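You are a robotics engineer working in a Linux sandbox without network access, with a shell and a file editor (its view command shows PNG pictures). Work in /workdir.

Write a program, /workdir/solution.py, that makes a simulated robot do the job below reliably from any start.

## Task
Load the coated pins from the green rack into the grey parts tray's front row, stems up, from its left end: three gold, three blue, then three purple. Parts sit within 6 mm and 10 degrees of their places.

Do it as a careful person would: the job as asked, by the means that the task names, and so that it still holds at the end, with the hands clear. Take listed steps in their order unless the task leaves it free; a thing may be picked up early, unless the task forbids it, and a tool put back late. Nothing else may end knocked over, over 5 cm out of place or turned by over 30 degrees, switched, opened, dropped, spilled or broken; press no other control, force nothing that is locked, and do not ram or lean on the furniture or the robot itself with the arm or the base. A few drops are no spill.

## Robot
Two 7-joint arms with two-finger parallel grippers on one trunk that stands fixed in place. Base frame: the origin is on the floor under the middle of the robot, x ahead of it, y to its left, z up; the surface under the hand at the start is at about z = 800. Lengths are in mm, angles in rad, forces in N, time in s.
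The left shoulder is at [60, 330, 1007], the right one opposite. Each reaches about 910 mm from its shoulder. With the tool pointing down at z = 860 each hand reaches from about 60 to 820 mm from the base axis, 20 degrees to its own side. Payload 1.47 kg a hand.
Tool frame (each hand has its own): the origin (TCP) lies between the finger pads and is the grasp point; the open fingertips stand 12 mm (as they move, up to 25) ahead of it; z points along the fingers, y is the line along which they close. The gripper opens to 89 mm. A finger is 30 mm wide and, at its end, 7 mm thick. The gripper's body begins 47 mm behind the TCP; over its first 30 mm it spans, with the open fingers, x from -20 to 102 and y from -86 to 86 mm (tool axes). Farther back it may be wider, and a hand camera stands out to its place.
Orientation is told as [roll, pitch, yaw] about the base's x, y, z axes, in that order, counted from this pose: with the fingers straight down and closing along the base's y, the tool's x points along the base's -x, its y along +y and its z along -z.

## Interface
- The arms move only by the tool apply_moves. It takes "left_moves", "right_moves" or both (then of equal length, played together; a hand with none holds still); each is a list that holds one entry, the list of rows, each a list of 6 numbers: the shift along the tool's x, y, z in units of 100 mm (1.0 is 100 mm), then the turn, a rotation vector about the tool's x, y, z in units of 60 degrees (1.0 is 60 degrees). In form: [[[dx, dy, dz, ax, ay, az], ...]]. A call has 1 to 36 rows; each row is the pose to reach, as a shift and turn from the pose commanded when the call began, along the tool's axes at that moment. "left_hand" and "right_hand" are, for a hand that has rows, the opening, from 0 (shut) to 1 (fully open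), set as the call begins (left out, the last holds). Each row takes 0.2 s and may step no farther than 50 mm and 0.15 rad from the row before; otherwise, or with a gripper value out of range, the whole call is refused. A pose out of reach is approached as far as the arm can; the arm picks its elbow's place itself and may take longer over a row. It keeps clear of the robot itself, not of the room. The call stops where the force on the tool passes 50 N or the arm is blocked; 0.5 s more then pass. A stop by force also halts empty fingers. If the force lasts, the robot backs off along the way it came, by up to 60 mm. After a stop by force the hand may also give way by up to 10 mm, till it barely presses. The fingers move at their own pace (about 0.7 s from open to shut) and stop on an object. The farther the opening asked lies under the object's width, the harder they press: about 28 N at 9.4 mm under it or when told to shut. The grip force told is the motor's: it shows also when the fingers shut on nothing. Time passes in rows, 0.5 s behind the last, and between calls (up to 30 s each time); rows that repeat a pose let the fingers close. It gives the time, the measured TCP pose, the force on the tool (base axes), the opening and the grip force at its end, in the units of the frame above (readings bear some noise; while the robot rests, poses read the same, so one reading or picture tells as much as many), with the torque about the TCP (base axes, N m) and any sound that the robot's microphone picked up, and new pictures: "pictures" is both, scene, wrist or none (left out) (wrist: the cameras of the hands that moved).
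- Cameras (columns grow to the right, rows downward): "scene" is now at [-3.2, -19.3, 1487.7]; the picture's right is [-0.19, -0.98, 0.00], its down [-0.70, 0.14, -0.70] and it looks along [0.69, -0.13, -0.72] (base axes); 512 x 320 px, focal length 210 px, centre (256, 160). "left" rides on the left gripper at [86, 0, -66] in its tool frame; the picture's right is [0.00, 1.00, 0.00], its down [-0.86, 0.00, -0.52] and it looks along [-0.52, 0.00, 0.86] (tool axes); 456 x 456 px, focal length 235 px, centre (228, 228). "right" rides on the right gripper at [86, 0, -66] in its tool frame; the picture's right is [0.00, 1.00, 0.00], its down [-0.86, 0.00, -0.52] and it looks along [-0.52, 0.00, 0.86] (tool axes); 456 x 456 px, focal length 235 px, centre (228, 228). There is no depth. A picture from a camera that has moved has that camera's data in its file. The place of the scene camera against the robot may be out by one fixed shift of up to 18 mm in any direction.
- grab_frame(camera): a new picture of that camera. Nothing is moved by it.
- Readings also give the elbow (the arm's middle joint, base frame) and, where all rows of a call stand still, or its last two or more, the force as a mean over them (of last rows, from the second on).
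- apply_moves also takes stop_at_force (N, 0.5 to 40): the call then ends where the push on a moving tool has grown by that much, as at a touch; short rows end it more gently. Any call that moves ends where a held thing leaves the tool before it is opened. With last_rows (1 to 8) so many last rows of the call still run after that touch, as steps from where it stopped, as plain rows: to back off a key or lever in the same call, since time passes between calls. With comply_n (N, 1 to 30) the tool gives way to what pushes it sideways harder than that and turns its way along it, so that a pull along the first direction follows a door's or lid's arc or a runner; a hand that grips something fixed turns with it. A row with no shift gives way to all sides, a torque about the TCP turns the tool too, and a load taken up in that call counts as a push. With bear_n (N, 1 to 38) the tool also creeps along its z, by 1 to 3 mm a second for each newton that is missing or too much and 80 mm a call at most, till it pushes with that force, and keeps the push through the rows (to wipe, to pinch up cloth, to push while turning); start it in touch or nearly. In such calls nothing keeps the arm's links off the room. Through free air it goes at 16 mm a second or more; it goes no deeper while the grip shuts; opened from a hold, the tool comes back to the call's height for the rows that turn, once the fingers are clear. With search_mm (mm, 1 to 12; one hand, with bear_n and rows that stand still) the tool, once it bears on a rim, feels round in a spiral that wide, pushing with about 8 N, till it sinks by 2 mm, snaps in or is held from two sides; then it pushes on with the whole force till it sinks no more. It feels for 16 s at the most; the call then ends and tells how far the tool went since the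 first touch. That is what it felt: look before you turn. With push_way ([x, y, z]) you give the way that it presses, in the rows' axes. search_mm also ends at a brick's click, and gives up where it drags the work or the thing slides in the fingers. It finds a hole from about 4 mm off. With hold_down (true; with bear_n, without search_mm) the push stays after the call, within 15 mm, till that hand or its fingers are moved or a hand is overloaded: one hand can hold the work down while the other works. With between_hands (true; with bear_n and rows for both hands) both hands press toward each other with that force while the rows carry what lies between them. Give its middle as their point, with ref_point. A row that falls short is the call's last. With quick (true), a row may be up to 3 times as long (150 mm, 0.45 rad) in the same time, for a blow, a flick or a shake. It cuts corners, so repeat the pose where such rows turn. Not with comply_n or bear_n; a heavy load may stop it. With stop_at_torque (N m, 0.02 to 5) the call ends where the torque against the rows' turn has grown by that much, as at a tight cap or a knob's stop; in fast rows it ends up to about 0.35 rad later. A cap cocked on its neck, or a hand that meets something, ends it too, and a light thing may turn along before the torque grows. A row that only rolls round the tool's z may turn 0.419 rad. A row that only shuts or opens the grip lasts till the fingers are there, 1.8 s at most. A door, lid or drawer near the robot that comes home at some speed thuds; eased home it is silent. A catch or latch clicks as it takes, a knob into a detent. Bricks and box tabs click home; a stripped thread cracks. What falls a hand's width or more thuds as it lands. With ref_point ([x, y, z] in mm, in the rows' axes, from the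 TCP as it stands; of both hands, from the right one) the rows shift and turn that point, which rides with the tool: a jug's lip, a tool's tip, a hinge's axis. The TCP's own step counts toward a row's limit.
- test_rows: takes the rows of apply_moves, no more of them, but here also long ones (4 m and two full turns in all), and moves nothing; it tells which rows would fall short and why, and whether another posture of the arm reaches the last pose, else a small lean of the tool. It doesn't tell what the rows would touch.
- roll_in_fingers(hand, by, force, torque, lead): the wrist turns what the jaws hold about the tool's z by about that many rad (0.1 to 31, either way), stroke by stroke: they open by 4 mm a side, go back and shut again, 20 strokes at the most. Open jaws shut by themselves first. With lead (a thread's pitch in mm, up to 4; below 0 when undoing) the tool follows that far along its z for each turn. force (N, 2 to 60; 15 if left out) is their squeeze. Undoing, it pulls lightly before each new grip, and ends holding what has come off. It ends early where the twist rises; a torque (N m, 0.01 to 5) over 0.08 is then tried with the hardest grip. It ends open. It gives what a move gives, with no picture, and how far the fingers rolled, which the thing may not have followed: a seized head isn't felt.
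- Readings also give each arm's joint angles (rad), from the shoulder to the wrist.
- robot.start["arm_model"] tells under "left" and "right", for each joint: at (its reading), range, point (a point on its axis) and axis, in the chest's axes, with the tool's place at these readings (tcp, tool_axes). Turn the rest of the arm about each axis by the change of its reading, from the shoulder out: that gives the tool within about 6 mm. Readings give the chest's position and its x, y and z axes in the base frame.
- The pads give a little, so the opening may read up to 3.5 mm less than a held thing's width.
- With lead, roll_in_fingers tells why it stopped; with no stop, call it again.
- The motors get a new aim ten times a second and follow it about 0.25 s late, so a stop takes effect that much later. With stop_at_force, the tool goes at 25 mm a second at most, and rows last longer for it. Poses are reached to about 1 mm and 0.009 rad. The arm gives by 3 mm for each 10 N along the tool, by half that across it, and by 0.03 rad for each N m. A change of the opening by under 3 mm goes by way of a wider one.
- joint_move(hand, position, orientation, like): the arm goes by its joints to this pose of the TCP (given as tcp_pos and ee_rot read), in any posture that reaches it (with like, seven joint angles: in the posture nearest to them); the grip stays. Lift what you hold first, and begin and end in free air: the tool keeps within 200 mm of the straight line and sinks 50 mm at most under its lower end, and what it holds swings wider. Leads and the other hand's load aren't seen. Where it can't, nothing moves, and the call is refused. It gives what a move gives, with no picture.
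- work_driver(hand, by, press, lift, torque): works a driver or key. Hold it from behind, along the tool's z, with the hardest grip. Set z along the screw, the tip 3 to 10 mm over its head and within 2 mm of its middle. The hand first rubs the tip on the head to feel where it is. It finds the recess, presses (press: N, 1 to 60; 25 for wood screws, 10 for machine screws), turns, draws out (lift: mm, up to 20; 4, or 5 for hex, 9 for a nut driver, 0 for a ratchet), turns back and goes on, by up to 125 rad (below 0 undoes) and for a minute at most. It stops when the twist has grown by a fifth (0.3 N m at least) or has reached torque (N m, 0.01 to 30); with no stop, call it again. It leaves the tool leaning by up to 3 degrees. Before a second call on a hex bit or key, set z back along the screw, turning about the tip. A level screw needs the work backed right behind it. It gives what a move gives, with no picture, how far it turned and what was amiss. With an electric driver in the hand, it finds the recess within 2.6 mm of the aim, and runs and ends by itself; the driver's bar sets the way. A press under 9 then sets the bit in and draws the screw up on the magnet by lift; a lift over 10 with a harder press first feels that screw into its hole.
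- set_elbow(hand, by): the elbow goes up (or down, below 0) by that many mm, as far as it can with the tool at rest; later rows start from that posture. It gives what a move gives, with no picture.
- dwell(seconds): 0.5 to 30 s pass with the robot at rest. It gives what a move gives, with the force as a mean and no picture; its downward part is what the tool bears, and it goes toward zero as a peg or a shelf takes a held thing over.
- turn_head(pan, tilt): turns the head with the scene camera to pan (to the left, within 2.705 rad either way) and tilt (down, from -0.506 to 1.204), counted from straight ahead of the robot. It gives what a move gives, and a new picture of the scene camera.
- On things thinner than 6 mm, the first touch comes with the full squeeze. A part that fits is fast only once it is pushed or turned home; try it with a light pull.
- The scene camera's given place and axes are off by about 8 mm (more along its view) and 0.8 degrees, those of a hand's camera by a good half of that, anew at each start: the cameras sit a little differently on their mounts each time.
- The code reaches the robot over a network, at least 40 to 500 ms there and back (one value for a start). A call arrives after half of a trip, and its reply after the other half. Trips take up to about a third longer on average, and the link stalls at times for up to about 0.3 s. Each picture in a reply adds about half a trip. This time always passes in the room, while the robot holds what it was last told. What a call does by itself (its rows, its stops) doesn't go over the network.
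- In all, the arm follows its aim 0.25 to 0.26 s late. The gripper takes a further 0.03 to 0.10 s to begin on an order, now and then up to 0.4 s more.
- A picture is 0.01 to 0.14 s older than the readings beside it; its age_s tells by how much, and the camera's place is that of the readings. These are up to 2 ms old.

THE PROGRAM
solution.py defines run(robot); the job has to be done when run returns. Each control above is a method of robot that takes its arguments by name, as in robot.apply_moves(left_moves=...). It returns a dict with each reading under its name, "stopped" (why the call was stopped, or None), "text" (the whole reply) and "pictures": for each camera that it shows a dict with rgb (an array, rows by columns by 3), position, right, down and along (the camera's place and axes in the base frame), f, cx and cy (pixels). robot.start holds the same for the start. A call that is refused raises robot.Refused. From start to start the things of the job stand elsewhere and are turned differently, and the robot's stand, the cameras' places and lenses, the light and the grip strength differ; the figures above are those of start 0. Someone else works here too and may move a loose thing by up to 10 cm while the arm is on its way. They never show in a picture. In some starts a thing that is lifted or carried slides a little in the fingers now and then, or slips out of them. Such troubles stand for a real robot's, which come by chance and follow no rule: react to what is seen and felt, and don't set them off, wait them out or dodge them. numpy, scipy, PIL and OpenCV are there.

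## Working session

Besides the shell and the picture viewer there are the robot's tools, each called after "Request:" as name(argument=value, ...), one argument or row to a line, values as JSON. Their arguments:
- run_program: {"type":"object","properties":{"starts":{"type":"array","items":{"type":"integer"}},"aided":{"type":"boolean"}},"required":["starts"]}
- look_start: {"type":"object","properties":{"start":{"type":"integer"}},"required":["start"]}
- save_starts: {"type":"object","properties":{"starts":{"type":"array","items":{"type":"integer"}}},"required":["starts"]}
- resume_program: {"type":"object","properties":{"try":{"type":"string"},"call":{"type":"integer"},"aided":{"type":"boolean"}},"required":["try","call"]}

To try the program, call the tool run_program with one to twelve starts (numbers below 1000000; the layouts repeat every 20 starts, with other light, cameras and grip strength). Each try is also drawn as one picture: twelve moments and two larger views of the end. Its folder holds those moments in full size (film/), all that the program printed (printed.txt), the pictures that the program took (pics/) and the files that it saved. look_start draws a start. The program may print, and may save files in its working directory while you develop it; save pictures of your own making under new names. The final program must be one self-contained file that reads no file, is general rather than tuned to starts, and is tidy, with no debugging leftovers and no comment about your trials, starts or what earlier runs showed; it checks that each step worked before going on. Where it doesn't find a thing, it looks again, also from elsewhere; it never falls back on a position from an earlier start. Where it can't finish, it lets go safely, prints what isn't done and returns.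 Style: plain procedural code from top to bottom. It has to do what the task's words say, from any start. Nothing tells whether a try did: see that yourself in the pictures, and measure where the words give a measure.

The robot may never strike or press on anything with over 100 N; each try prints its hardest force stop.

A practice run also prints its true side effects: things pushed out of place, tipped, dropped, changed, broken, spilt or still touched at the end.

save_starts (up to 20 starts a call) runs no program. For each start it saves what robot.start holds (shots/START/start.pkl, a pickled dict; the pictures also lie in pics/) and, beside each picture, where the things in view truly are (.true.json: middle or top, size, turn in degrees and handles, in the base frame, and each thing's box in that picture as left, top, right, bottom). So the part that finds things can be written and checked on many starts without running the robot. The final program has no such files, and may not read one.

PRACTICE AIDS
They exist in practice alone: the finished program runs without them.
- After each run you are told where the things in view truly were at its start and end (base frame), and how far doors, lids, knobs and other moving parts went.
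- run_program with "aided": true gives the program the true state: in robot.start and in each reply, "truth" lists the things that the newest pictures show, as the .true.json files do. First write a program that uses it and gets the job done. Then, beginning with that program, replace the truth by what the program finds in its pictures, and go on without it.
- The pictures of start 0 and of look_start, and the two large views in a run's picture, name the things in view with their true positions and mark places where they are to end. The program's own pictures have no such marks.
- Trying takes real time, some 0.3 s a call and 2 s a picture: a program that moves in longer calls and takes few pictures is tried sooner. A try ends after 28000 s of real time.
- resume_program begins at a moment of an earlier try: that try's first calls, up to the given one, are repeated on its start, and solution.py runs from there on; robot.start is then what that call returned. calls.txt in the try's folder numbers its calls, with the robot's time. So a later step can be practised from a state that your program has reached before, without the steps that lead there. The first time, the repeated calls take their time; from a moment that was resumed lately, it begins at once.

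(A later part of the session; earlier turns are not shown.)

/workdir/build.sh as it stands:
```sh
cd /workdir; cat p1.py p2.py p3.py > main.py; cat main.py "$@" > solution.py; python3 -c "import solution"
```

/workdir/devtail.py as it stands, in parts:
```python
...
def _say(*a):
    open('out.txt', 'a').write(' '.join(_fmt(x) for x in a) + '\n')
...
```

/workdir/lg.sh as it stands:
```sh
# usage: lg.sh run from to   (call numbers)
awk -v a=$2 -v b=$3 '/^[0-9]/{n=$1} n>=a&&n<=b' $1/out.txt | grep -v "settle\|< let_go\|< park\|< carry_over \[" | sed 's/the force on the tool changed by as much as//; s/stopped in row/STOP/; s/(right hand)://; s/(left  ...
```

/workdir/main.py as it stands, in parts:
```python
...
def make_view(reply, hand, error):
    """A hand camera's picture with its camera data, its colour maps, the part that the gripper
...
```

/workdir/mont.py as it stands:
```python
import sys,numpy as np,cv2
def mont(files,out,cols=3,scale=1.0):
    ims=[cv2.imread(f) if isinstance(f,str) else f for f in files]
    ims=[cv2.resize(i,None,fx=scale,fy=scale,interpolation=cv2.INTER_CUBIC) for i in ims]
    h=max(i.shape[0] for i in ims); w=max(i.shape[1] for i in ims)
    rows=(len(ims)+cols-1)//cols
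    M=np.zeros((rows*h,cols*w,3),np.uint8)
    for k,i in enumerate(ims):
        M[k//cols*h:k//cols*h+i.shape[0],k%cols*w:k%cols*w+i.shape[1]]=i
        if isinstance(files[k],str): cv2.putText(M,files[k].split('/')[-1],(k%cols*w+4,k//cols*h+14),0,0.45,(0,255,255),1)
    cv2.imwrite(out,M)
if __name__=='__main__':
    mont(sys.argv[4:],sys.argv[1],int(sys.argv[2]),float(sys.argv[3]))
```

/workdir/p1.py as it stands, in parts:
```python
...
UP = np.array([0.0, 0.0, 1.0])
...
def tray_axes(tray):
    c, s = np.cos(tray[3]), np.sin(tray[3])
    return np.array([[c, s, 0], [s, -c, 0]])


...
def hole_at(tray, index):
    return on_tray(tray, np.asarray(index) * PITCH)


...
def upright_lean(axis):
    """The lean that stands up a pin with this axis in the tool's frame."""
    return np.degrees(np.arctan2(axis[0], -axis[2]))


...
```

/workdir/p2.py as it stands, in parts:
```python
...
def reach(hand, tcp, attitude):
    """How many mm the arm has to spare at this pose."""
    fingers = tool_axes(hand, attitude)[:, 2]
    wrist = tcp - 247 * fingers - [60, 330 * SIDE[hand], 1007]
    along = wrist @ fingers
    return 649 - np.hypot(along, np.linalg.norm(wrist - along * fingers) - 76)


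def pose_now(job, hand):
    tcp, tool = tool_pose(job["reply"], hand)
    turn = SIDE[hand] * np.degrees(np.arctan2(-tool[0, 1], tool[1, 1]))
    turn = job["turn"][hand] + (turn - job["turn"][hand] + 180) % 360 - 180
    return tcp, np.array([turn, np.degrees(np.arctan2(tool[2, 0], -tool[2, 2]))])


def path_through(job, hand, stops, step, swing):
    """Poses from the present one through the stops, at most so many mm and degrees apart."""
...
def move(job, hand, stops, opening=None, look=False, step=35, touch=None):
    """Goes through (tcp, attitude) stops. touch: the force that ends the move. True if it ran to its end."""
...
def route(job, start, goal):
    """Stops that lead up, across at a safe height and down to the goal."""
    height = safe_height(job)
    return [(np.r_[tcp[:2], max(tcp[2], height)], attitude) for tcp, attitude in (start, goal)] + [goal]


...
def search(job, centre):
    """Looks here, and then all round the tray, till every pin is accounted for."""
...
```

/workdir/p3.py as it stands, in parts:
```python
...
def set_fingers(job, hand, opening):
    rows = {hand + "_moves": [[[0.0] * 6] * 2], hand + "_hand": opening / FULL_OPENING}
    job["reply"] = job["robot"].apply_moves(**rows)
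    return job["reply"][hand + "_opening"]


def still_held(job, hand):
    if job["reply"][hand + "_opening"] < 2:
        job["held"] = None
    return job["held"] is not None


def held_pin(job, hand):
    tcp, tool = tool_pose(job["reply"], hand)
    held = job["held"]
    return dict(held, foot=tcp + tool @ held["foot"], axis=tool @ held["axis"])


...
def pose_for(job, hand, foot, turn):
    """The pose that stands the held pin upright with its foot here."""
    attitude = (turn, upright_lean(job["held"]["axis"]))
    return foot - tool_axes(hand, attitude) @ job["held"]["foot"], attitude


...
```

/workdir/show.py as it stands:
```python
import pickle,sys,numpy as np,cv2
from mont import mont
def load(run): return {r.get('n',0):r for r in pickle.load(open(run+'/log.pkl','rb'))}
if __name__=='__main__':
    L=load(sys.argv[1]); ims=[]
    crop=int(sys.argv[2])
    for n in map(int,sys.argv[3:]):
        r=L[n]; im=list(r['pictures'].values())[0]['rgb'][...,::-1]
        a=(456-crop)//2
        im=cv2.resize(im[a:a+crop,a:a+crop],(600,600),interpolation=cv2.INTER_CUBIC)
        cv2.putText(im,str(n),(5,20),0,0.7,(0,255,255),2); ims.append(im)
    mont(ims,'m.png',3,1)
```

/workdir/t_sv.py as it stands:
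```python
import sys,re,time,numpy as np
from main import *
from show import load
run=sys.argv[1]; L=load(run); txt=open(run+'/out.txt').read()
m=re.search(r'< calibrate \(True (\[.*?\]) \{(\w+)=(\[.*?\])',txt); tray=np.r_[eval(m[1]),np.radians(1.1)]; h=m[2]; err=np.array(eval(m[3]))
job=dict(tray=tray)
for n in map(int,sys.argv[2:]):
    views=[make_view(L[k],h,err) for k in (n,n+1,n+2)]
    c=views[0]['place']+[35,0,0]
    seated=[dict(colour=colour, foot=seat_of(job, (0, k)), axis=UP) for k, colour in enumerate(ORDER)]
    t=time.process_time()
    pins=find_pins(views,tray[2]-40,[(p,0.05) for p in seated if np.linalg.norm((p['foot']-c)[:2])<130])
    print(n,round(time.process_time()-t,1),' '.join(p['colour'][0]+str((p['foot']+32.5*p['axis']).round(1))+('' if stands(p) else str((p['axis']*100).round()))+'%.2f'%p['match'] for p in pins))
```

```bash
cd /workdir && cat > droptail.py <<'E'

_carry = carry_over
_rng = []
_drops = [0]
def carry_over(job, hand, hole, turn):
    if not _rng: _rng.append(np.random.default_rng([SEED, int(job['robot'].start['pictures']['scene']['rgb'].sum())]))
    rng = _rng[0]
    if _drops[0] < MAXDROPS and abs(upright_lean(job['held']['axis'])) < 45 and rng.random() < PDROP:
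        _drops[0] += 1
        goal = pose_for(job, hand, hole_at(job["tray"], hole) + 45 * UP, turn)
        stops = route(job, pose_now(job, hand), goal)
        behind = stops[1][0] + 35 * tray_axes(job["tray"])[0]
        if np.linalg.norm((stops[0][0] - stops[1][0])[:2]) > 70 and reach(hand, behind, goal[1]) > 10:
            stops.insert(1, (behind, goal[1]))
        path = path_through(job, hand, stops, 35, 7)
        k = rng.integers(len(path))
        move(job, hand, path[:k] + [(path[k][0] + np.r_[rng.normal(0, 4, 2), 0], path[k][1] + [0, rng.normal(0, 5)])])
        _say('DROP at', held_pin(job, hand)['foot'], k, len(path))
        set_fingers(job, hand, 20); set_fingers(job, hand, 20); set_fingers(job, hand, 0)
        if not still_held(job, hand): return None
    return _carry(job, hand, hole, turn)
E
cat > sm.py <<'E'
import sys,re,glob,pickle,numpy as np
for run in sorted(glob.glob('runs/%s_*'%sys.argv[1]),key=lambda s:int(s.split('start')[1])):
    txt=open(run+'/out.txt').read().split('\n'); ev=[]; n=0
    for i,l in enumerate(txt):
        m=re.match(r'(\d+) ',l)
        if m: n=int(m[1])
        if l.startswith('DROP'): ev.append('\n   %d %s'%(n,l.replace(', ',',')))
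        elif 'left the tool' in l: ev.append('\n   %d SLIP %s'%(n,re.search(r'\[.*?\]',l)[0]))
        elif '< search' in l:
            s=[x for x in txt[:i] if '< survey ' in x][-1]
            ev.append(' '.join(re.findall(r'\w\[[^\]]*\]\[[^\]]*\][\d.]+',s)).replace(', ',',') or 'nostray')
        elif 'walled_in' in l and '<' in l: ev.append('w' if 'False' in l else 'W')
        elif '< take (False' in l: ev.append('takeX%d'%n)
        elif '< seat False' in l and 'None' not in txt[i-1]: ev.append('seatX%d'%n)
        elif '< put (False' in l and 'seat False' not in txt[i-1]: ev.append('putX%d'%n)
        elif '< next_plan None' in l: ev.append('NOPLAN%d'%n)
        elif '< next_plan' in l:
            m=re.search(r'cost=([\d.]+) hand=(\w).*?goal=.*?hole=(\(.*?\)|None)',l)
            if m and float(m[1])>12: ev.append('plan(%s,%s,%s)'%(m[1],m[2],m[3]))
        elif '< measure' in l: ev.append('STEM%d'%n)
        elif '< lay_down' in l: ev.append('lay%d'%n)
        elif '< calibrate (False' in l or 'locate_tray (False' in l: ev.append('CALX%d'%n)
        elif 'Error' in l: ev.append(l)
        elif 'stopped' in l and 'as much as' not in l: ev.append('STOP%d:%s'%(n,l.split('stopped')[1][20:70]))
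    print(run[5:],n,' '.join(ev))
E
echo "SEED, MAXDROPS, PDROP = 1, 3, 0.35" > cfg.py; sh build.sh devtail.py droptail.py cfg.py
```

```text
(no output)
```

Request:
run_program(
  starts=[14,15,16,17,18,19,4,5],
  aided=true,
)

```text
start 14: the program ran to its end; ended at 331 s after 74 calls; force stops 0; side effects: none; picture: runs/012_start14/film.png
truly, at the start (base frame, mm): coated pin middle [662.0, 171.0, 840.0], turned -90.0 degrees; coated pin middle [594.0, 171.0, 840.0], turned -90.0 degrees; coated pin middle [730.0, 171.0, 840.0], turned -90.0 degrees; coated pin middle [628.0, 171.0, 840.0], turned -90.0 degrees; coated pin middle [696.0, 171.0, 840.0], turned -90.0 degrees; coated pin middle [594.0, 137.0, 840.0], turned -90.0 degrees; coated pin middle [628.0, 137.0, 840.0], turned -90.0 degrees; coated pin middle [696.0, 137.0, 840.0], turned -90.0 degrees; coated pin middle [662.0, 137.0, 840.0], turned -90.0 degrees; parts tray middle [710.0, -106.0, 820.0], turned -89.0 degrees
truly, at the end (base frame, mm): coated pin middle [681.0, 199.0, 806.0], turned 87.0 degrees; coated pin middle [581.0, 8.0, 855.0], turned 180.0 degrees; coated pin middle [582.0, -13.0, 855.0], turned 180.0 degrees; coated pin middle [628.0, 171.0, 840.0], turned -90.0 degrees; coated pin middle [695.0, 171.0, 840.0], turned -79.0 degrees; coated pin middle [594.0, 137.0, 840.0], turned -90.0 degrees; coated pin middle [628.0, 137.0, 840.0], turned -90.0 degrees; coated pin middle [696.0, 137.0, 840.0], turned -90.0 degrees; coated pin middle [662.0, 137.0, 840.0], turned -90.0 degrees
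Not done, as no further pin could be found and gripped. Still open, counted from the left: place 3 (gold), place 4 (blue), place 5 (blue), place 6 (blue), place 7 (purple), place 8 (purple), place 9 (purple)

start 15: the program ran to its end; ended at 349 s after 79 calls; force stops 0; side effects: none; picture: runs/012_start15/film.png
truly, at the start (base frame, mm): coated pin middle [662.0, 71.0, 840.0], turned -90.0 degrees; coated pin middle [594.0, 71.0, 840.0], turned -90.0 degrees; coated pin middle [730.0, 71.0, 840.0], turned -90.0 degrees; coated pin middle [628.0, 71.0, 840.0], turned -90.0 degrees; coated pin middle [696.0, 71.0, 840.0], turned -90.0 degrees; coated pin middle [594.0, 37.0, 840.0], turned -90.0 degrees; coated pin middle [628.0, 37.0, 840.0], turned -90.0 degrees; coated pin middle [696.0, 37.0, 840.0], turned -90.0 degrees; coated pin middle [662.0, 37.0, 840.0], turned -90.0 degrees; pin rack middle [665.0, 170.0, 812.0], turned -90.0 degrees; infeed rack middle [662.0, 54.0, 812.0], turned -90.0 degrees; parts tray middle [710.0, -206.0, 820.0], turned -89.0 degrees
truly, at the end (base frame, mm): coated pin middle [684.0, 51.0, 830.0], turned -170.0 degrees; coated pin middle [581.0, -91.0, 855.0], turned 0.0 degrees; coated pin middle [582.0, -112.0, 855.0], turned 0.0 degrees; coated pin middle [628.0, 71.0, 840.0], turned -90.0 degrees; coated pin middle [696.0, 71.0, 840.0], turned -90.0 degrees; coated pin middle [594.0, 37.0, 840.0], turned -90.0 degrees; coated pin middle [628.0, 37.0, 840.0], turned -90.0 degrees; coated pin middle [696.0, 37.0, 840.0], turned -90.0 degrees; coated pin middle [662.0, 37.0, 840.0], turned -92.0 degrees
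Not done, as no further pin could be found and gripped. Still open, counted from the left: place 3 (gold), place 4 (blue), place 5 (blue), place 6 (blue), place 7 (purple), place 8 (purple), place 9 (purple)

start 16: the program ran to its end; ended at 972 s after 196 calls; force stops 0; side effects: none; picture: runs/012_start16/film.png
truly, at the start (base frame, mm): coated pin middle [662.0, 171.0, 840.0], turned -90.0 degrees; coated pin middle [594.0, 171.0, 840.0], turned -90.0 degrees; coated pin middle [730.0, 171.0, 840.0], turned -90.0 degrees; coated pin middle [628.0, 171.0, 840.0], turned -90.0 degrees; coated pin middle [696.0, 171.0, 840.0], turned -90.0 degrees; coated pin middle [594.0, 137.0, 840.0], turned -90.0 degrees; coated pin middle [628.0, 137.0, 840.0], turned -90.0 degrees; coated pin middle [696.0, 137.0, 840.0], turned -90.0 degrees; coated pin middle [662.0, 137.0, 840.0], turned -90.0 degrees; infeed rack middle [662.0, 154.0, 812.0], turned -90.0 degrees; pin rack middle [665.0, 270.0, 812.0], turned -90.0 degrees
truly, at the end (base frame, mm): coated pin middle [581.0, -12.0, 855.0], turned -164.0 degrees; coated pin middle [581.0, 9.0, 855.0], turned 180.0 degrees; coated pin middle [797.0, 178.0, 806.0], turned 55.0 degrees; coated pin middle [696.0, 171.0, 840.0], turned -90.0 degrees; coated pin middle [594.0, 137.0, 840.0], turned -88.0 degrees; coated pin middle [628.0, 137.0, 840.0], turned -90.0 degrees; coated pin middle [696.0, 137.0, 840.0], turned -90.0 degrees; coated pin middle [662.0, 137.0, 840.0], turned -90.0 degrees
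Not done, as no further pin could be found and gripped. Still open, counted from the left: place 3 (gold), place 4 (blue), place 5 (blue), place 6 (blue), place 7 (purple), place 8 (purple), place 9 (purple)

start 17: the program ran to its end; ended at 500 s after 100 calls; force stops 0; side effects: none; picture: runs/012_start17/film.png
truly, at the start (base frame, mm): coated pin middle [662.0, 71.0, 840.0], turned -90.0 degrees; coated pin middle [594.0, 71.0, 840.0], turned -90.0 degrees; coated pin middle [730.0, 71.0, 840.0], turned -90.0 degrees; coated pin middle [628.0, 71.0, 840.0], turned -90.0 degrees; coated pin middle [696.0, 71.0, 840.0], turned -90.0 degrees; coated pin middle [594.0, 37.0, 840.0], turned -90.0 degrees; coated pin middle [628.0, 37.0, 840.0], turned -90.0 degrees; coated pin middle [696.0, 37.0, 840.0], turned -90.0 degrees; coated pin middle [662.0, 37.0, 840.0], turned -90.0 degrees; pin rack middle [665.0, 170.0, 812.0], turned -90.0 degrees; infeed rack middle [662.0, 54.0, 812.0], turned -90.0 degrees
truly, at the end (base frame, mm): coated pin middle [593.0, 5.0, 806.0], turned 83.0 degrees; coated pin middle [581.0, -93.0, 855.0], turned -10.0 degrees; coated pin middle [581.0, -113.0, 855.0], turned 7.0 degrees; coated pin middle [628.0, 70.0, 840.0], turned -90.0 degrees; coated pin middle [696.0, 70.0, 840.0], turned -90.0 degrees; coated pin middle [594.0, 36.0, 840.0], turned -90.0 degrees; coated pin middle [628.0, 36.0, 840.0], turned -90.0 degrees; coated pin middle [696.0, 36.0, 840.0], turned -90.0 degrees; coated pin middle [662.0, 36.0, 840.0], turned -90.0 degrees
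Not done, as no further pin could be found and gripped. Still open, counted from the left: place 3 (gold), place 4 (blue), place 5 (blue), place 6 (blue), place 7 (purple), place 8 (purple), place 9 (purple)

start 18: the program ran to its end; ended at 779 s after 233 calls; force stops 0; side effects: none; picture: runs/012_start18/film.png
truly, at the start (base frame, mm): coated pin middle [662.0, 171.0, 840.0], turned -90.0 degrees; coated pin middle [594.0, 171.0, 840.0], turned -90.0 degrees; coated pin middle [730.0, 171.0, 840.0], turned -90.0 degrees; coated pin middle [628.0, 171.0, 840.0], turned -90.0 degrees; coated pin middle [696.0, 171.0, 840.0], turned -90.0 degrees; coated pin middle [594.0, 137.0, 840.0], turned -90.0 degrees; coated pin middle [628.0, 137.0, 840.0], turned -90.0 degrees; coated pin middle [696.0, 137.0, 840.0], turned -90.0 degrees; coated pin middle [662.0, 137.0, 840.0], turned -90.0 degrees; pin rack middle [665.0, 270.0, 812.0], turned -90.0 degrees; infeed rack middle [662.0, 154.0, 812.0], turned -90.0 degrees; parts tray middle [710.0, -106.0, 820.0], turned -89.0 degrees
truly, at the end (base frame, mm): coated pin middle [581.0, -13.0, 855.0], turned 179.0 degrees; coated pin middle [581.0, 8.0, 855.0], turned -180.0 degrees; coated pin middle [582.0, -33.0, 855.0], turned -101.0 degrees; coated pin middle [583.0, -74.0, 855.0], turned 119.0 degrees; coated pin middle [582.0, -94.0, 855.0], turned 172.0 degrees; coated pin middle [581.0, -53.0, 855.0], turned 180.0 degrees; coated pin middle [583.0, -114.0, 855.0], turned 180.0 degrees; coated pin middle [584.0, -155.0, 855.0], turned 172.0 degrees; coated pin middle [584.0, -134.0, 855.0], turned 180.0 degrees
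All nine pins are seen in their places.

start 19: the program ran to its end; ended at 475 s after 153 calls; force stops 0; side effects: none; picture: runs/012_start19/film.png
truly, at the start (base frame, mm): coated pin middle [662.0, 171.0, 840.0], turned -90.0 degrees; coated pin middle [594.0, 171.0, 840.0], turned -90.0 degrees; coated pin middle [730.0, 171.0, 840.0], turned -90.0 degrees; coated pin middle [628.0, 171.0, 840.0], turned -90.0 degrees; coated pin middle [696.0, 171.0, 840.0], turned -90.0 degrees; coated pin middle [594.0, 137.0, 840.0], turned -90.0 degrees; coated pin middle [628.0, 137.0, 840.0], turned -90.0 degrees; coated pin middle [696.0, 137.0, 840.0], turned -90.0 degrees; coated pin middle [662.0, 137.0, 840.0], turned -90.0 degrees; pin rack middle [665.0, 270.0, 812.0], turned -90.0 degrees; infeed rack middle [662.0, 154.0, 812.0], turned -90.0 degrees
truly, at the end (base frame, mm): coated pin middle [581.0, -12.0, 855.0], turned 179.0 degrees; coated pin middle [581.0, 8.0, 855.0], turned 178.0 degrees; coated pin middle [582.0, -32.0, 855.0], turned -125.0 degrees; coated pin middle [583.0, -72.0, 855.0], turned 180.0 degrees; coated pin middle [583.0, -92.0, 855.0], turned -170.0 degrees; coated pin middle [582.0, -52.0, 855.0], turned 180.0 degrees; coated pin middle [584.0, -113.0, 855.0], turned -180.0 degrees; coated pin middle [584.0, -154.0, 855.0], turned -180.0 degrees; coated pin middle [584.0, -133.0, 855.0], turned -180.0 degrees
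All nine pins are seen in their places.

start 4: the program ran to its end; ended at 729 s after 202 calls; force stops 0; side effects: none; picture: runs/012_start4/film.png
truly, at the start (base frame, mm): coated pin middle [612.0, 21.0, 840.0], turned -90.0 degrees; coated pin middle [544.0, 21.0, 840.0], turned -90.0 degrees; coated pin middle [680.0, 21.0, 840.0], turned -90.0 degrees; coated pin middle [578.0, 21.0, 840.0], turned -90.0 degrees; coated pin middle [646.0, 21.0, 840.0], turned -90.0 degrees; coated pin middle [544.0, -13.0, 840.0], turned -90.0 degrees; coated pin middle [578.0, -13.0, 840.0], turned -90.0 degrees; coated pin middle [646.0, -13.0, 840.0], turned -90.0 degrees; coated pin middle [612.0, -13.0, 840.0], turned -90.0 degrees; pin rack middle [615.0, 120.0, 812.0], turned -90.0 degrees; parts tray middle [660.0, -256.0, 820.0], turned -89.0 degrees; infeed rack middle [612.0, 4.0, 812.0], turned -90.0 degrees; steel pin middle [723.0, -240.0, 855.0], turned 152.0 degrees; steel pin middle [723.0, -220.0, 855.0], turned 115.0 degrees; steel pin middle [724.0, -260.0, 855.0], turned -171.0 degrees; steel pin middle [723.0, -199.0, 855.0], turned 78.0 degrees
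truly, at the end (base frame, mm): coated pin middle [532.0, -162.0, 855.0], turned 147.0 degrees; coated pin middle [530.0, -141.0, 855.0], turned 0.0 degrees; coated pin middle [531.0, -182.0, 855.0], turned 0.0 degrees; coated pin middle [532.0, -222.0, 855.0], turned 0.0 degrees; coated pin middle [532.0, -243.0, 855.0], turned 9.0 degrees; coated pin middle [531.0, -202.0, 855.0], turned 1.0 degrees; coated pin middle [533.0, -263.0, 855.0], turned 0.0 degrees; coated pin middle [533.0, -303.0, 855.0], turned -1.0 degrees; coated pin middle [533.0, -283.0, 855.0], turned 0.0 degrees
All nine pins are seen in their places.

start 5: the program ran to its end; ended at 444 s after 138 calls; force stops 0; side effects: none; picture: runs/012_start5/film.png
truly, at the start (base frame, mm): coated pin middle [612.0, 171.0, 840.0], turned -90.0 degrees; coated pin middle [544.0, 171.0, 840.0], turned -90.0 degrees; coated pin middle [680.0, 171.0, 840.0], turned -90.0 degrees; coated pin middle [578.0, 171.0, 840.0], turned -90.0 degrees; coated pin middle [646.0, 171.0, 840.0], turned -90.0 degrees; coated pin middle [544.0, 137.0, 840.0], turned -90.0 degrees; coated pin middle [578.0, 137.0, 840.0], turned -90.0 degrees; coated pin middle [646.0, 137.0, 840.0], turned -90.0 degrees; coated pin middle [612.0, 137.0, 840.0], turned -90.0 degrees; infeed rack middle [612.0, 154.0, 812.0], turned -90.0 degrees; parts tray middle [660.0, -106.0, 820.0], turned -89.0 degrees; pin rack middle [615.0, 270.0, 812.0], turned -90.0 degrees; steel pin middle [723.0, -49.0, 855.0], turned 78.0 degrees; steel pin middle [722.0, -29.0, 855.0], turned 41.0 degrees; steel pin middle [723.0, -70.0, 855.0], turned 115.0 degrees; steel pin middle [722.0, -9.0, 855.0], turned 4.0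 degrees
truly, at the end (base frame, mm): coated pin middle [531.0, -13.0, 855.0], turned -180.0 degrees; coated pin middle [530.0, 8.0, 855.0], turned 180.0 degrees; coated pin middle [532.0, -32.0, 855.0], turned 116.0 degrees; coated pin middle [532.0, -73.0, 855.0], turned -180.0 degrees; coated pin middle [532.0, -93.0, 855.0], turned -179.0 degrees; coated pin middle [531.0, -52.0, 855.0], turned -180.0 degrees; coated pin middle [533.0, -114.0, 855.0], turned -180.0 degrees; coated pin middle [534.0, -155.0, 855.0], turned -180.0 degrees; coated pin middle [534.0, -134.0, 855.0], turned -180.0 degrees; pin rack middle [615.0, 270.0, 812.0], turned -90.0 degrees
All nine pins are seen in their places.
```

```bash
cd /workdir && python3 sm.py 012
```

```text
012_start4 202 
   30 DROP at [610.6,24.8,890.5] 1 19 seatX33 g[596.0,-2.3,831.5][-40.7,-91.3,0.0]0.90 plan(79.37,r,None) lay50 putX50 g[395.6,-82.6,806.8][100.0,0.7,-0.0]0.82 plan(31.32,r,(0 3)) putX68 nostray 
   82 DROP at [526.9,-161.9,884.6] 17 18 seatX85 nostray w 
   137 DROP at [526.5,-240.3,920.9] 17 19 seatX140 b[560.4,-224.9,847.6][92.8,37.3,-0.0]0.84 w
012_start5 138 
   40 DROP at [593.7,11.5,919.4] 12 18 seatX43 nostray w
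012_start14 74 
   29 DROP at [659.4,160.9,921.0] 3 19 seatX32 g[682.6,199.3,807.4][99.8,-6.0,-0.0]0.75 NOPLAN51 g[682.3,199.0,807.1][99.8,-5.6,-0.0]0.78 NOPLAN62 g[682.5,198.8,807.0][99.8,-5.6,-0.0]0.78 NOPLAN73
012_start15 79 w 
   35 DROP at [657.3,43.8,919.2] 4 18 seatX38 g[683.7,50.2,832.7][16.3,-98.7,0.0]0.91 w NOPLAN62 g[684.0,50.2,832.0][16.9,-98.6,-0.0]0.90 NOPLAN70 g[683.8,50.3,832.5][16.7,-98.6,-0.0]0.90 p[662.4,38.1,842.6][-4.9,3.1,99.8]0.81 NOPLAN78
012_start16 196 
   29 DROP at [630.5,62.5,921.9] 10 19 seatX32 g[585.9,78.5,806.0][-61.4,78.9,-0.0]0.88 plan(61.82,l,None) lay53 putX53 g[411.7,61.8,806.0][99.9,-4.5,-0.0]0.81 
   78 DROP at [706.7,138.9,920.2] 4 19 seatX81 nostray NOPLAN119 nostray NOPLAN157 nostray NOPLAN195
012_start17 100 
   19 DROP at [575.8,-93.6,922.5] 17 20 seatX22 g[616.0,-98.9,846.9][99.2,-12.6,-0.0]0.79 w 
   52 DROP at [638.2,-14.8,917.9] 8 18 seatX55 g[591.9,5.1,807.0][-99.5,10.3,-0.0]0.95 NOPLAN77 g[592.4,4.8,806.3][-99.5,10.3,-0.0]0.95 NOPLAN88 g[592.4,4.7,806.1][-99.4,10.6,-0.0]0.95 NOPLAN99
012_start18 233 
   40 DROP at [649.7,30.1,918.9] 11 19 seatX43 g[613.7,10.2,843.9][-79.7,-60.3,-0.0]0.92 plan(51.78,l,None) lay61 putX61 g[408.4,64.9,805.2][100.0,-0.0,-0.0]0.81 plan(31.3,l,(0 4)) putX79 nostray 
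   93 DROP at [580.1,-40.3,920.4] 13 18 seatX96 nostray plan(14.4,l,(0 2)) takeX109 g[536.2,-66.9,806.7][-48.8,87.3,-0.0]0.84 plan(52.73,l,None) lay126 putX126 g[407.0,64.9,805.6][100.0,-0.2,-0.0]0.83 
   162 DROP at [596.9,3.6,922.2] 11 18 seatX165 nostray
012_start19 153 
   40 DROP at [596.0,-33.1,919.9] 16 19 seatX43 g[642.1,5.7,846.1][8.1,99.7,-0.0]0.85 
   93 DROP at [696.6,171.1,862.7] 0 18 seatX96 nostray
```

```bash
cd /workdir && nproc; grep -n "survey r\|survey l" runs/012_start17/out.txt | sed -n '10,16p' | cut -c1-70;  grep  "survey l" runs/012_start16/out.txt | sed -n '19,52p' | cut -c1-62 | awk 'NR%3==1'; python3 - <<'E'
from show import *
ims=[]
for run,ns in (('012_start17',(58,59,60)),('012_start14',(35,)),('012_start15',(41,)),('012_start16',(84,))):
    L=load('runs/'+run)
    for n in ns:
        im=list(L[n]['pictures'].values())[0]['rgb'][...,::-1][:330,63:393]
        im=cv2.resize(im,(600,600),interpolation=cv2.INTER_CUBIC); cv2.putText(im,run+' '+str(n),(5,20),0,0.7,(0,255,255),2); ims.append(im)
mont(ims,'m.png',3,1)
E
```

```text
2
85:58 survey_rack/survey r t 202.8 [585.8, 51.2, 939.4] F [-0.2, -0.3,
86:59 survey_rack/survey r t 205.1 [525.5, 119.8, 937.2] F [0.3, -1.0,
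87:60 survey_rack/survey r t 207.6 [525.5, -16.5, 936.3] F [0.0, 0.2, 
90:61 search/survey r t 225.5 [558.4, -17.6, 938.9] F [-0.4, 0.1, 0.5]
91:62 search/survey r t 227.8 [500.0, 53.0, 936.4] F [0.2, 0.1, 0.6] o
92:63 search/survey r t 230.6 [498.5, -87.4, 934.5] F [-0.4, 0.3, 0.3]
94:64 search/survey r t 241.9 [513.4, 4.1, 938.0] F [0.0, -0.4, 0.0] o
84 survey_rack/survey l t 305.9 [586.8, 153.3, 939.7] F [-0.2,
87 search/survey l t 323.2 [634.9, 139.7, 941.1] F [-0.4, -0.2
90 search/survey l t 344.2 [722.0, 176.4, 940.0] F [-0.5, 0.0,
93 search/survey l t 381.3 [700.9, 132.5, 938.2] F [0.6, 0.6, 
96 search/survey l t 411.1 [563.3, 130.0, 940.6] F [-0.6, -0.9
99 search/survey l t 422.7 [558.9, 310.0, 940.9] F [0.6, 0.0, 
102 search/survey l t 434.1 [555.0, -78.3, 934.8] F [-0.8, -0.
105 search/survey l t 461.1 [373.2, 126.3, 939.0] F [0.4, -0.6
108 search/survey l t 482.5 [375.7, -83.1, 941.0] F [0.5, 0.5,
111 search/survey l t 497.1 [347.2, 337.6, 940.5] F [1.1, 0.1,
114 search/survey l t 507.9 [556.5, -233.4, 939.4] F [-0.2, 0.
117 search/survey l t 521.6 [485.1, -274.7, 938.4] F [0.0, -0.
```

View /workdir/m.png

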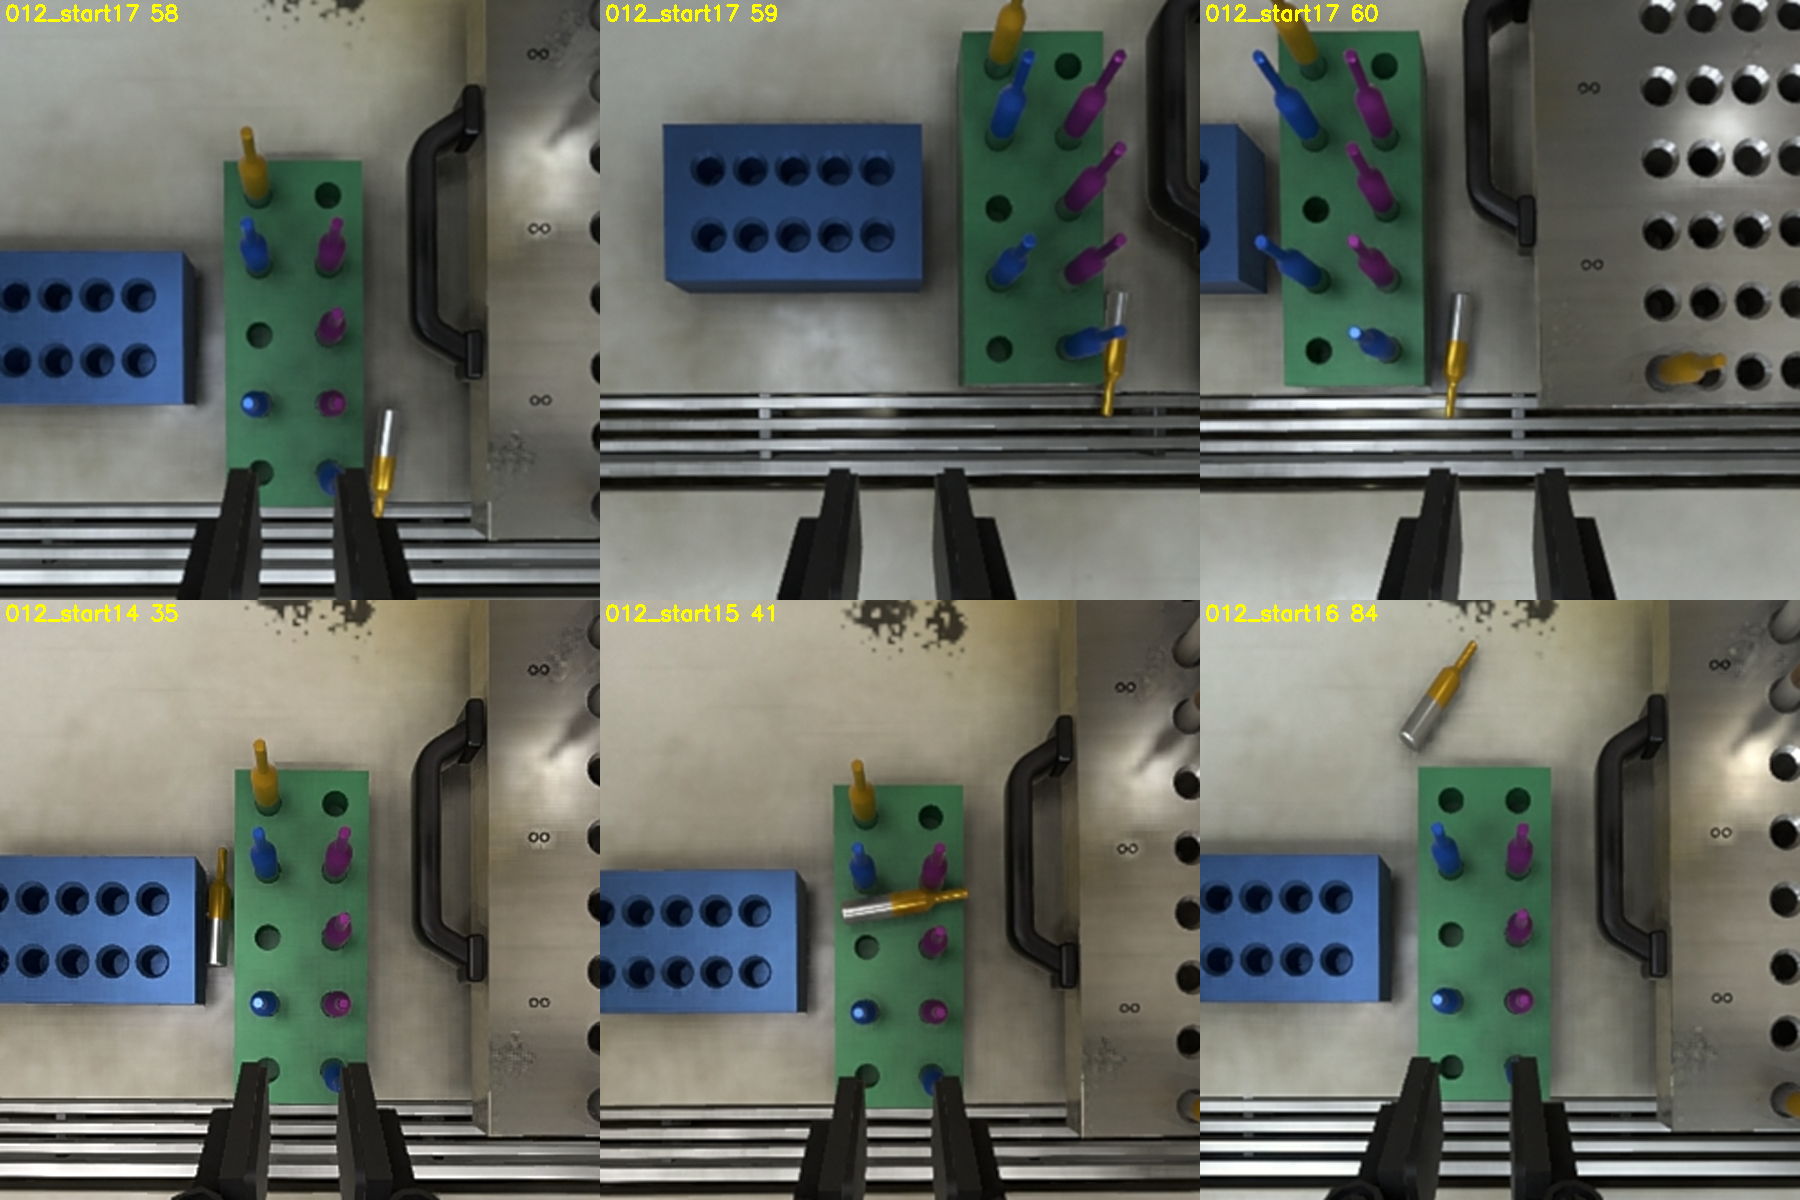

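```bash
cd /workdir && python3 t_sv.py runs/012_start16 84 87 90 93; sh lg.sh runs/012_start16 84 97 400 | grep "< survey " | sed 's/[bp]\[[^]]*\][0-9.]* //g'; python3 - <<'E'
from show import *
from main import *
L=load('runs/012_start16'); ims=[]
for n in (90,91,92):
    v=make_view(L[n],'left',np.zeros(6))
    im=L[n]['pictures']['left']['rgb'][...,::-1]
    ims.append(im)
for n in (90,91,92):
    v=make_view(L[n],'left',np.zeros(6))
    ims.append((np.dstack([v['blue'],v['gold'],v['purple']])*255).astype(np.uint8))
mont(ims,'m.png',3,1)
E
```

```text
84 13.1 g[580.3   5.9 859.2][  0. -68.  73.]0.78 b[695.7 170.8 840.6]0.97 b[627.4 171.  841.3]0.96 b[593.7 137.2 840.6]0.93 p[695.6 136.7 840.6]0.82 p[661.6 136.7 840.6]0.82 p[627.5 136.3 840.6]0.78
87 19.4 g[580.6 -11.  857.3]0.86 g[798.4 177.  806.2][ 82. -57.  -0.]0.82 g[580.2   9.1 857. ]0.87 b[695.4 171.  841. ]0.96 b[593.8 137.4 840.9]0.93 b[627.6 170.8 841.8]0.95 p[695.3 136.9 841. ]0.78 p[661.5 136.9 840.7]0.75 p[627.5 136.6 840.7]0.69
90 31.0 b[695.4 170.9 841.1]0.94 b[627.3 171.1 840.4]0.94 p[695.3 137.1 841.7]0.77
93 25.0 b[695.3 170.9 842. ]0.96 p[695.3 137.2 841.3]0.71 p[627.3 136.7 840.7]0.70 p[661.2 137.2 840.4]0.68
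  < survey g[580.8,8.7,855.8]0.89 g[581.1,-11.6,855.8]0.89 p[627.5,136.3,840.6]0.78
  < survey g[580.8,8.7,855.8]0.89 g[581.1,-11.6,855.8]0.89 g[798.4,177.1,806.1][82.3,-56.8,-0.0]0.82
  < survey g[580.8,8.7,855.8]0.89 g[581.1,-11.6,855.8]0.89 p[695.4,136.9,840.9]0.79
  < survey g[580.8,8.7,855.8]0.89 g[581.1,-11.6,855.8]0.89 p[695.4,136.9,840.9]0.79
```

View /workdir/m.png

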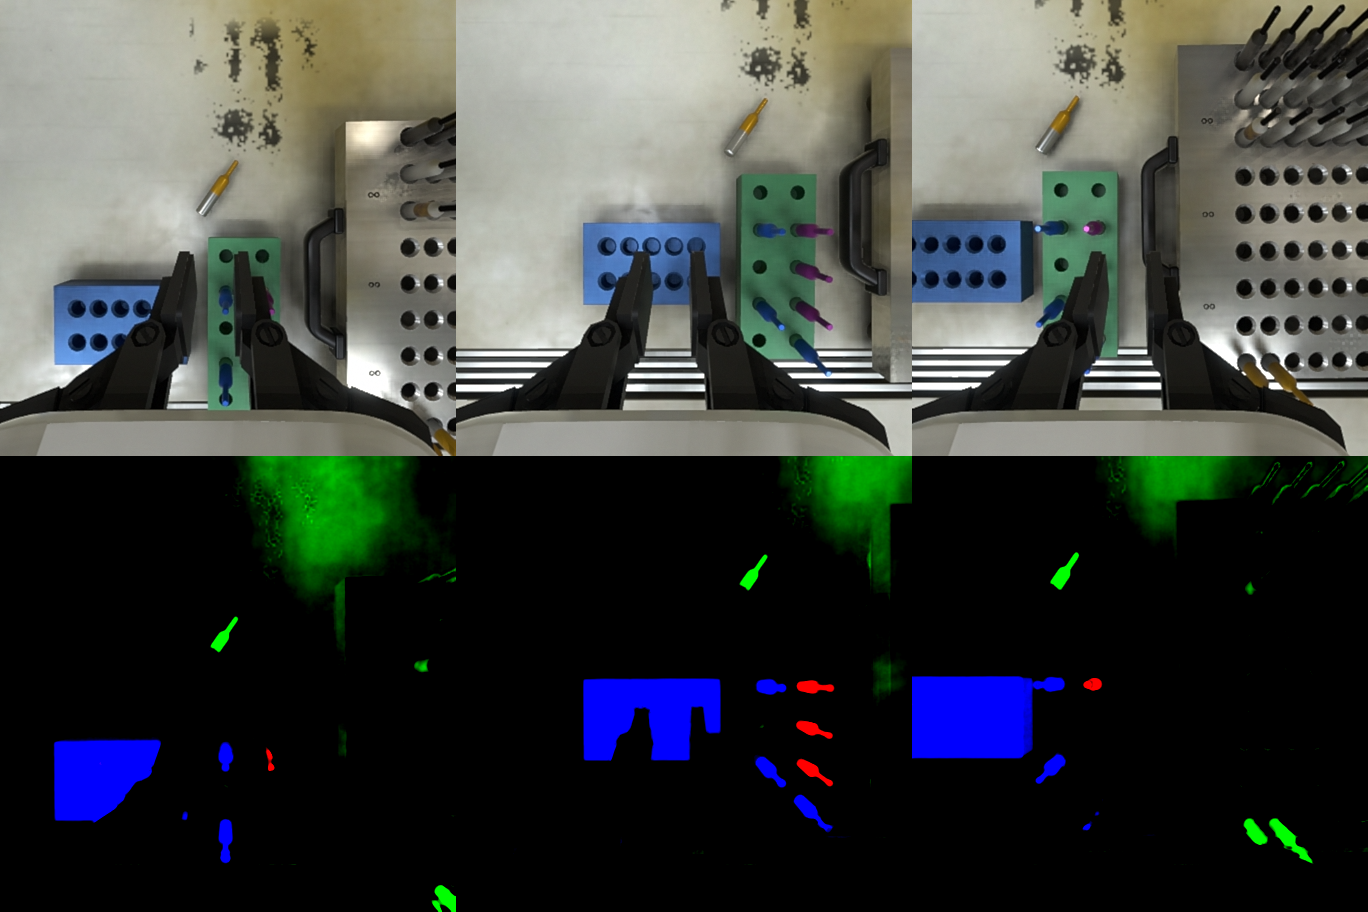

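```bash
cd /workdir && sh lg.sh runs/012_start18 100 110 420 | sed 's/[bp]\[[^]]*\][0-9.]* //g'; python3 - <<'E'
from show import *
L=load('runs/012_start18'); ims=[]
for n,r in L.items():
    if 100<=n<=110 and r['pictures']:
        print(n,[(x['centre'],x['tilt'],x['yaw']) for x in r['truth'] if x['name']=='coated pin' and x['centre'][1]<50])
        if n>=101:
            im=list(r['pictures'].values())[0]['rgb'][...,::-1][60:360,78:378]
            im=cv2.resize(im,(450,450),interpolation=cv2.INTER_CUBIC); cv2.putText(im,str(n),(5,20),0,0.7,(0,255,255),2); ims.append(im)
mont(ims[:4],'m.png',4,1)
E
```

```text
100 survey_rack/survey l t 336.3 [525.8,221.7,936.6] F [-0.2,0.0,0.1] op 19.9 0.0  
101 survey_rack/survey l t 338.4 [523.4,84.8,934.7] F [0.1,0.1,-0.4] op 19.9 0.0  
  < survey g[580.6,8.2,855.5]0.63 g[581.0,-12.1,855.5]0.82 p[627.7,136.5,840.3]0.79
  < survey_rack (True ((661.73 152.93 35.0 86.0 1.57) (664.73 269.93 64.0 37.0 1.57)))
102 search/survey l t 353.9 [503.3,-37.5,940.6] F [-0.2,-0.1,-0.3] op 19.9 0.1  
103 search/survey l t 355.8 [442.8,31.2,935.0] F [-0.1,-0.4,0.6] op 19.9 0.0  
104 search/survey l t 358.0 [441.5,-108.5,935.7] F [0.1,-0.1,-0.2] op 19.9 0.0  
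  < survey g[580.7,8.1,855.6]0.79 g[580.9,-12.2,855.5]0.87 g[533.6,-61.9,802.8]0.68
  < search None
  < next_plan {cost=14.4 hand=left place=2 foot=[-4.0,0.0,56.5] tcp=[537.6,-61.9,826.8] attitude=(180 0) goal={cost=0.0 hole=(0 2) tcp=[581.3,-36.4,879.5] attitude=(90 -0.0)}}
106 take l t 390.5 [538.4,-61.1,880.0] F [-0.2,-0.4,-0.1] op 19.9 0.0  
107 take l t 394.3 [538.8,-63.4,836.9] F [-0.8,0.3,1.2] op 19.9 0.0 STOP 12    
108 take/let_go l t 395.3 [538.8,-63.5,836.9] F [0.6,0.6,1.7] op 19.9 0.2  
109 take/let_go l t 397.1 [538.5,-63.1,887.7] F [-0.2,0.4,0.0] op 19.9 0.1  
  < take (False None)
110 locate_tray l t 399.5 [550.5,-61.3,990.3] F [0.8,0.0,-0.7] op 19.9 0.0  
  < locate_tray (True [580.7,8.2,840.0] 0.98)
100 [([581.0, -13.0, 855.0], 0, 179.0), ([581.0, 8.0, 855.0], 0, -180.0)]
101 [([581.0, -13.0, 855.0], 0, 179.0), ([581.0, 8.0, 855.0], 0, -180.0), ([537.0, -67.0, 806.0], 90, 27.0)]
102 [([581.0, -13.0, 855.0], 0, 179.0), ([581.0, 8.0, 855.0], 0, -180.0), ([537.0, -67.0, 806.0], 90, 27.0)]
103 [([581.0, -13.0, 855.0], 0, 179.0), ([581.0, 8.0, 855.0], 0, -180.0), ([537.0, -67.0, 806.0], 90, 27.0)]
104 [([581.0, -13.0, 855.0], 0, 179.0), ([581.0, 8.0, 855.0], 0, -180.0), ([537.0, -67.0, 806.0], 90, 27.0)]
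106 [([581.0, -13.0, 855.0], 0, 179.0), ([581.0, 8.0, 855.0], 0, -180.0), ([537.0, -67.0, 806.0], 90, 27.0)]
110 [([581.0, -13.0, 855.0], 0, 179.0), ([581.0, 8.0, 855.0], 0, -180.0), ([537.0, -68.0, 806.0], 90, 28.0)]
```

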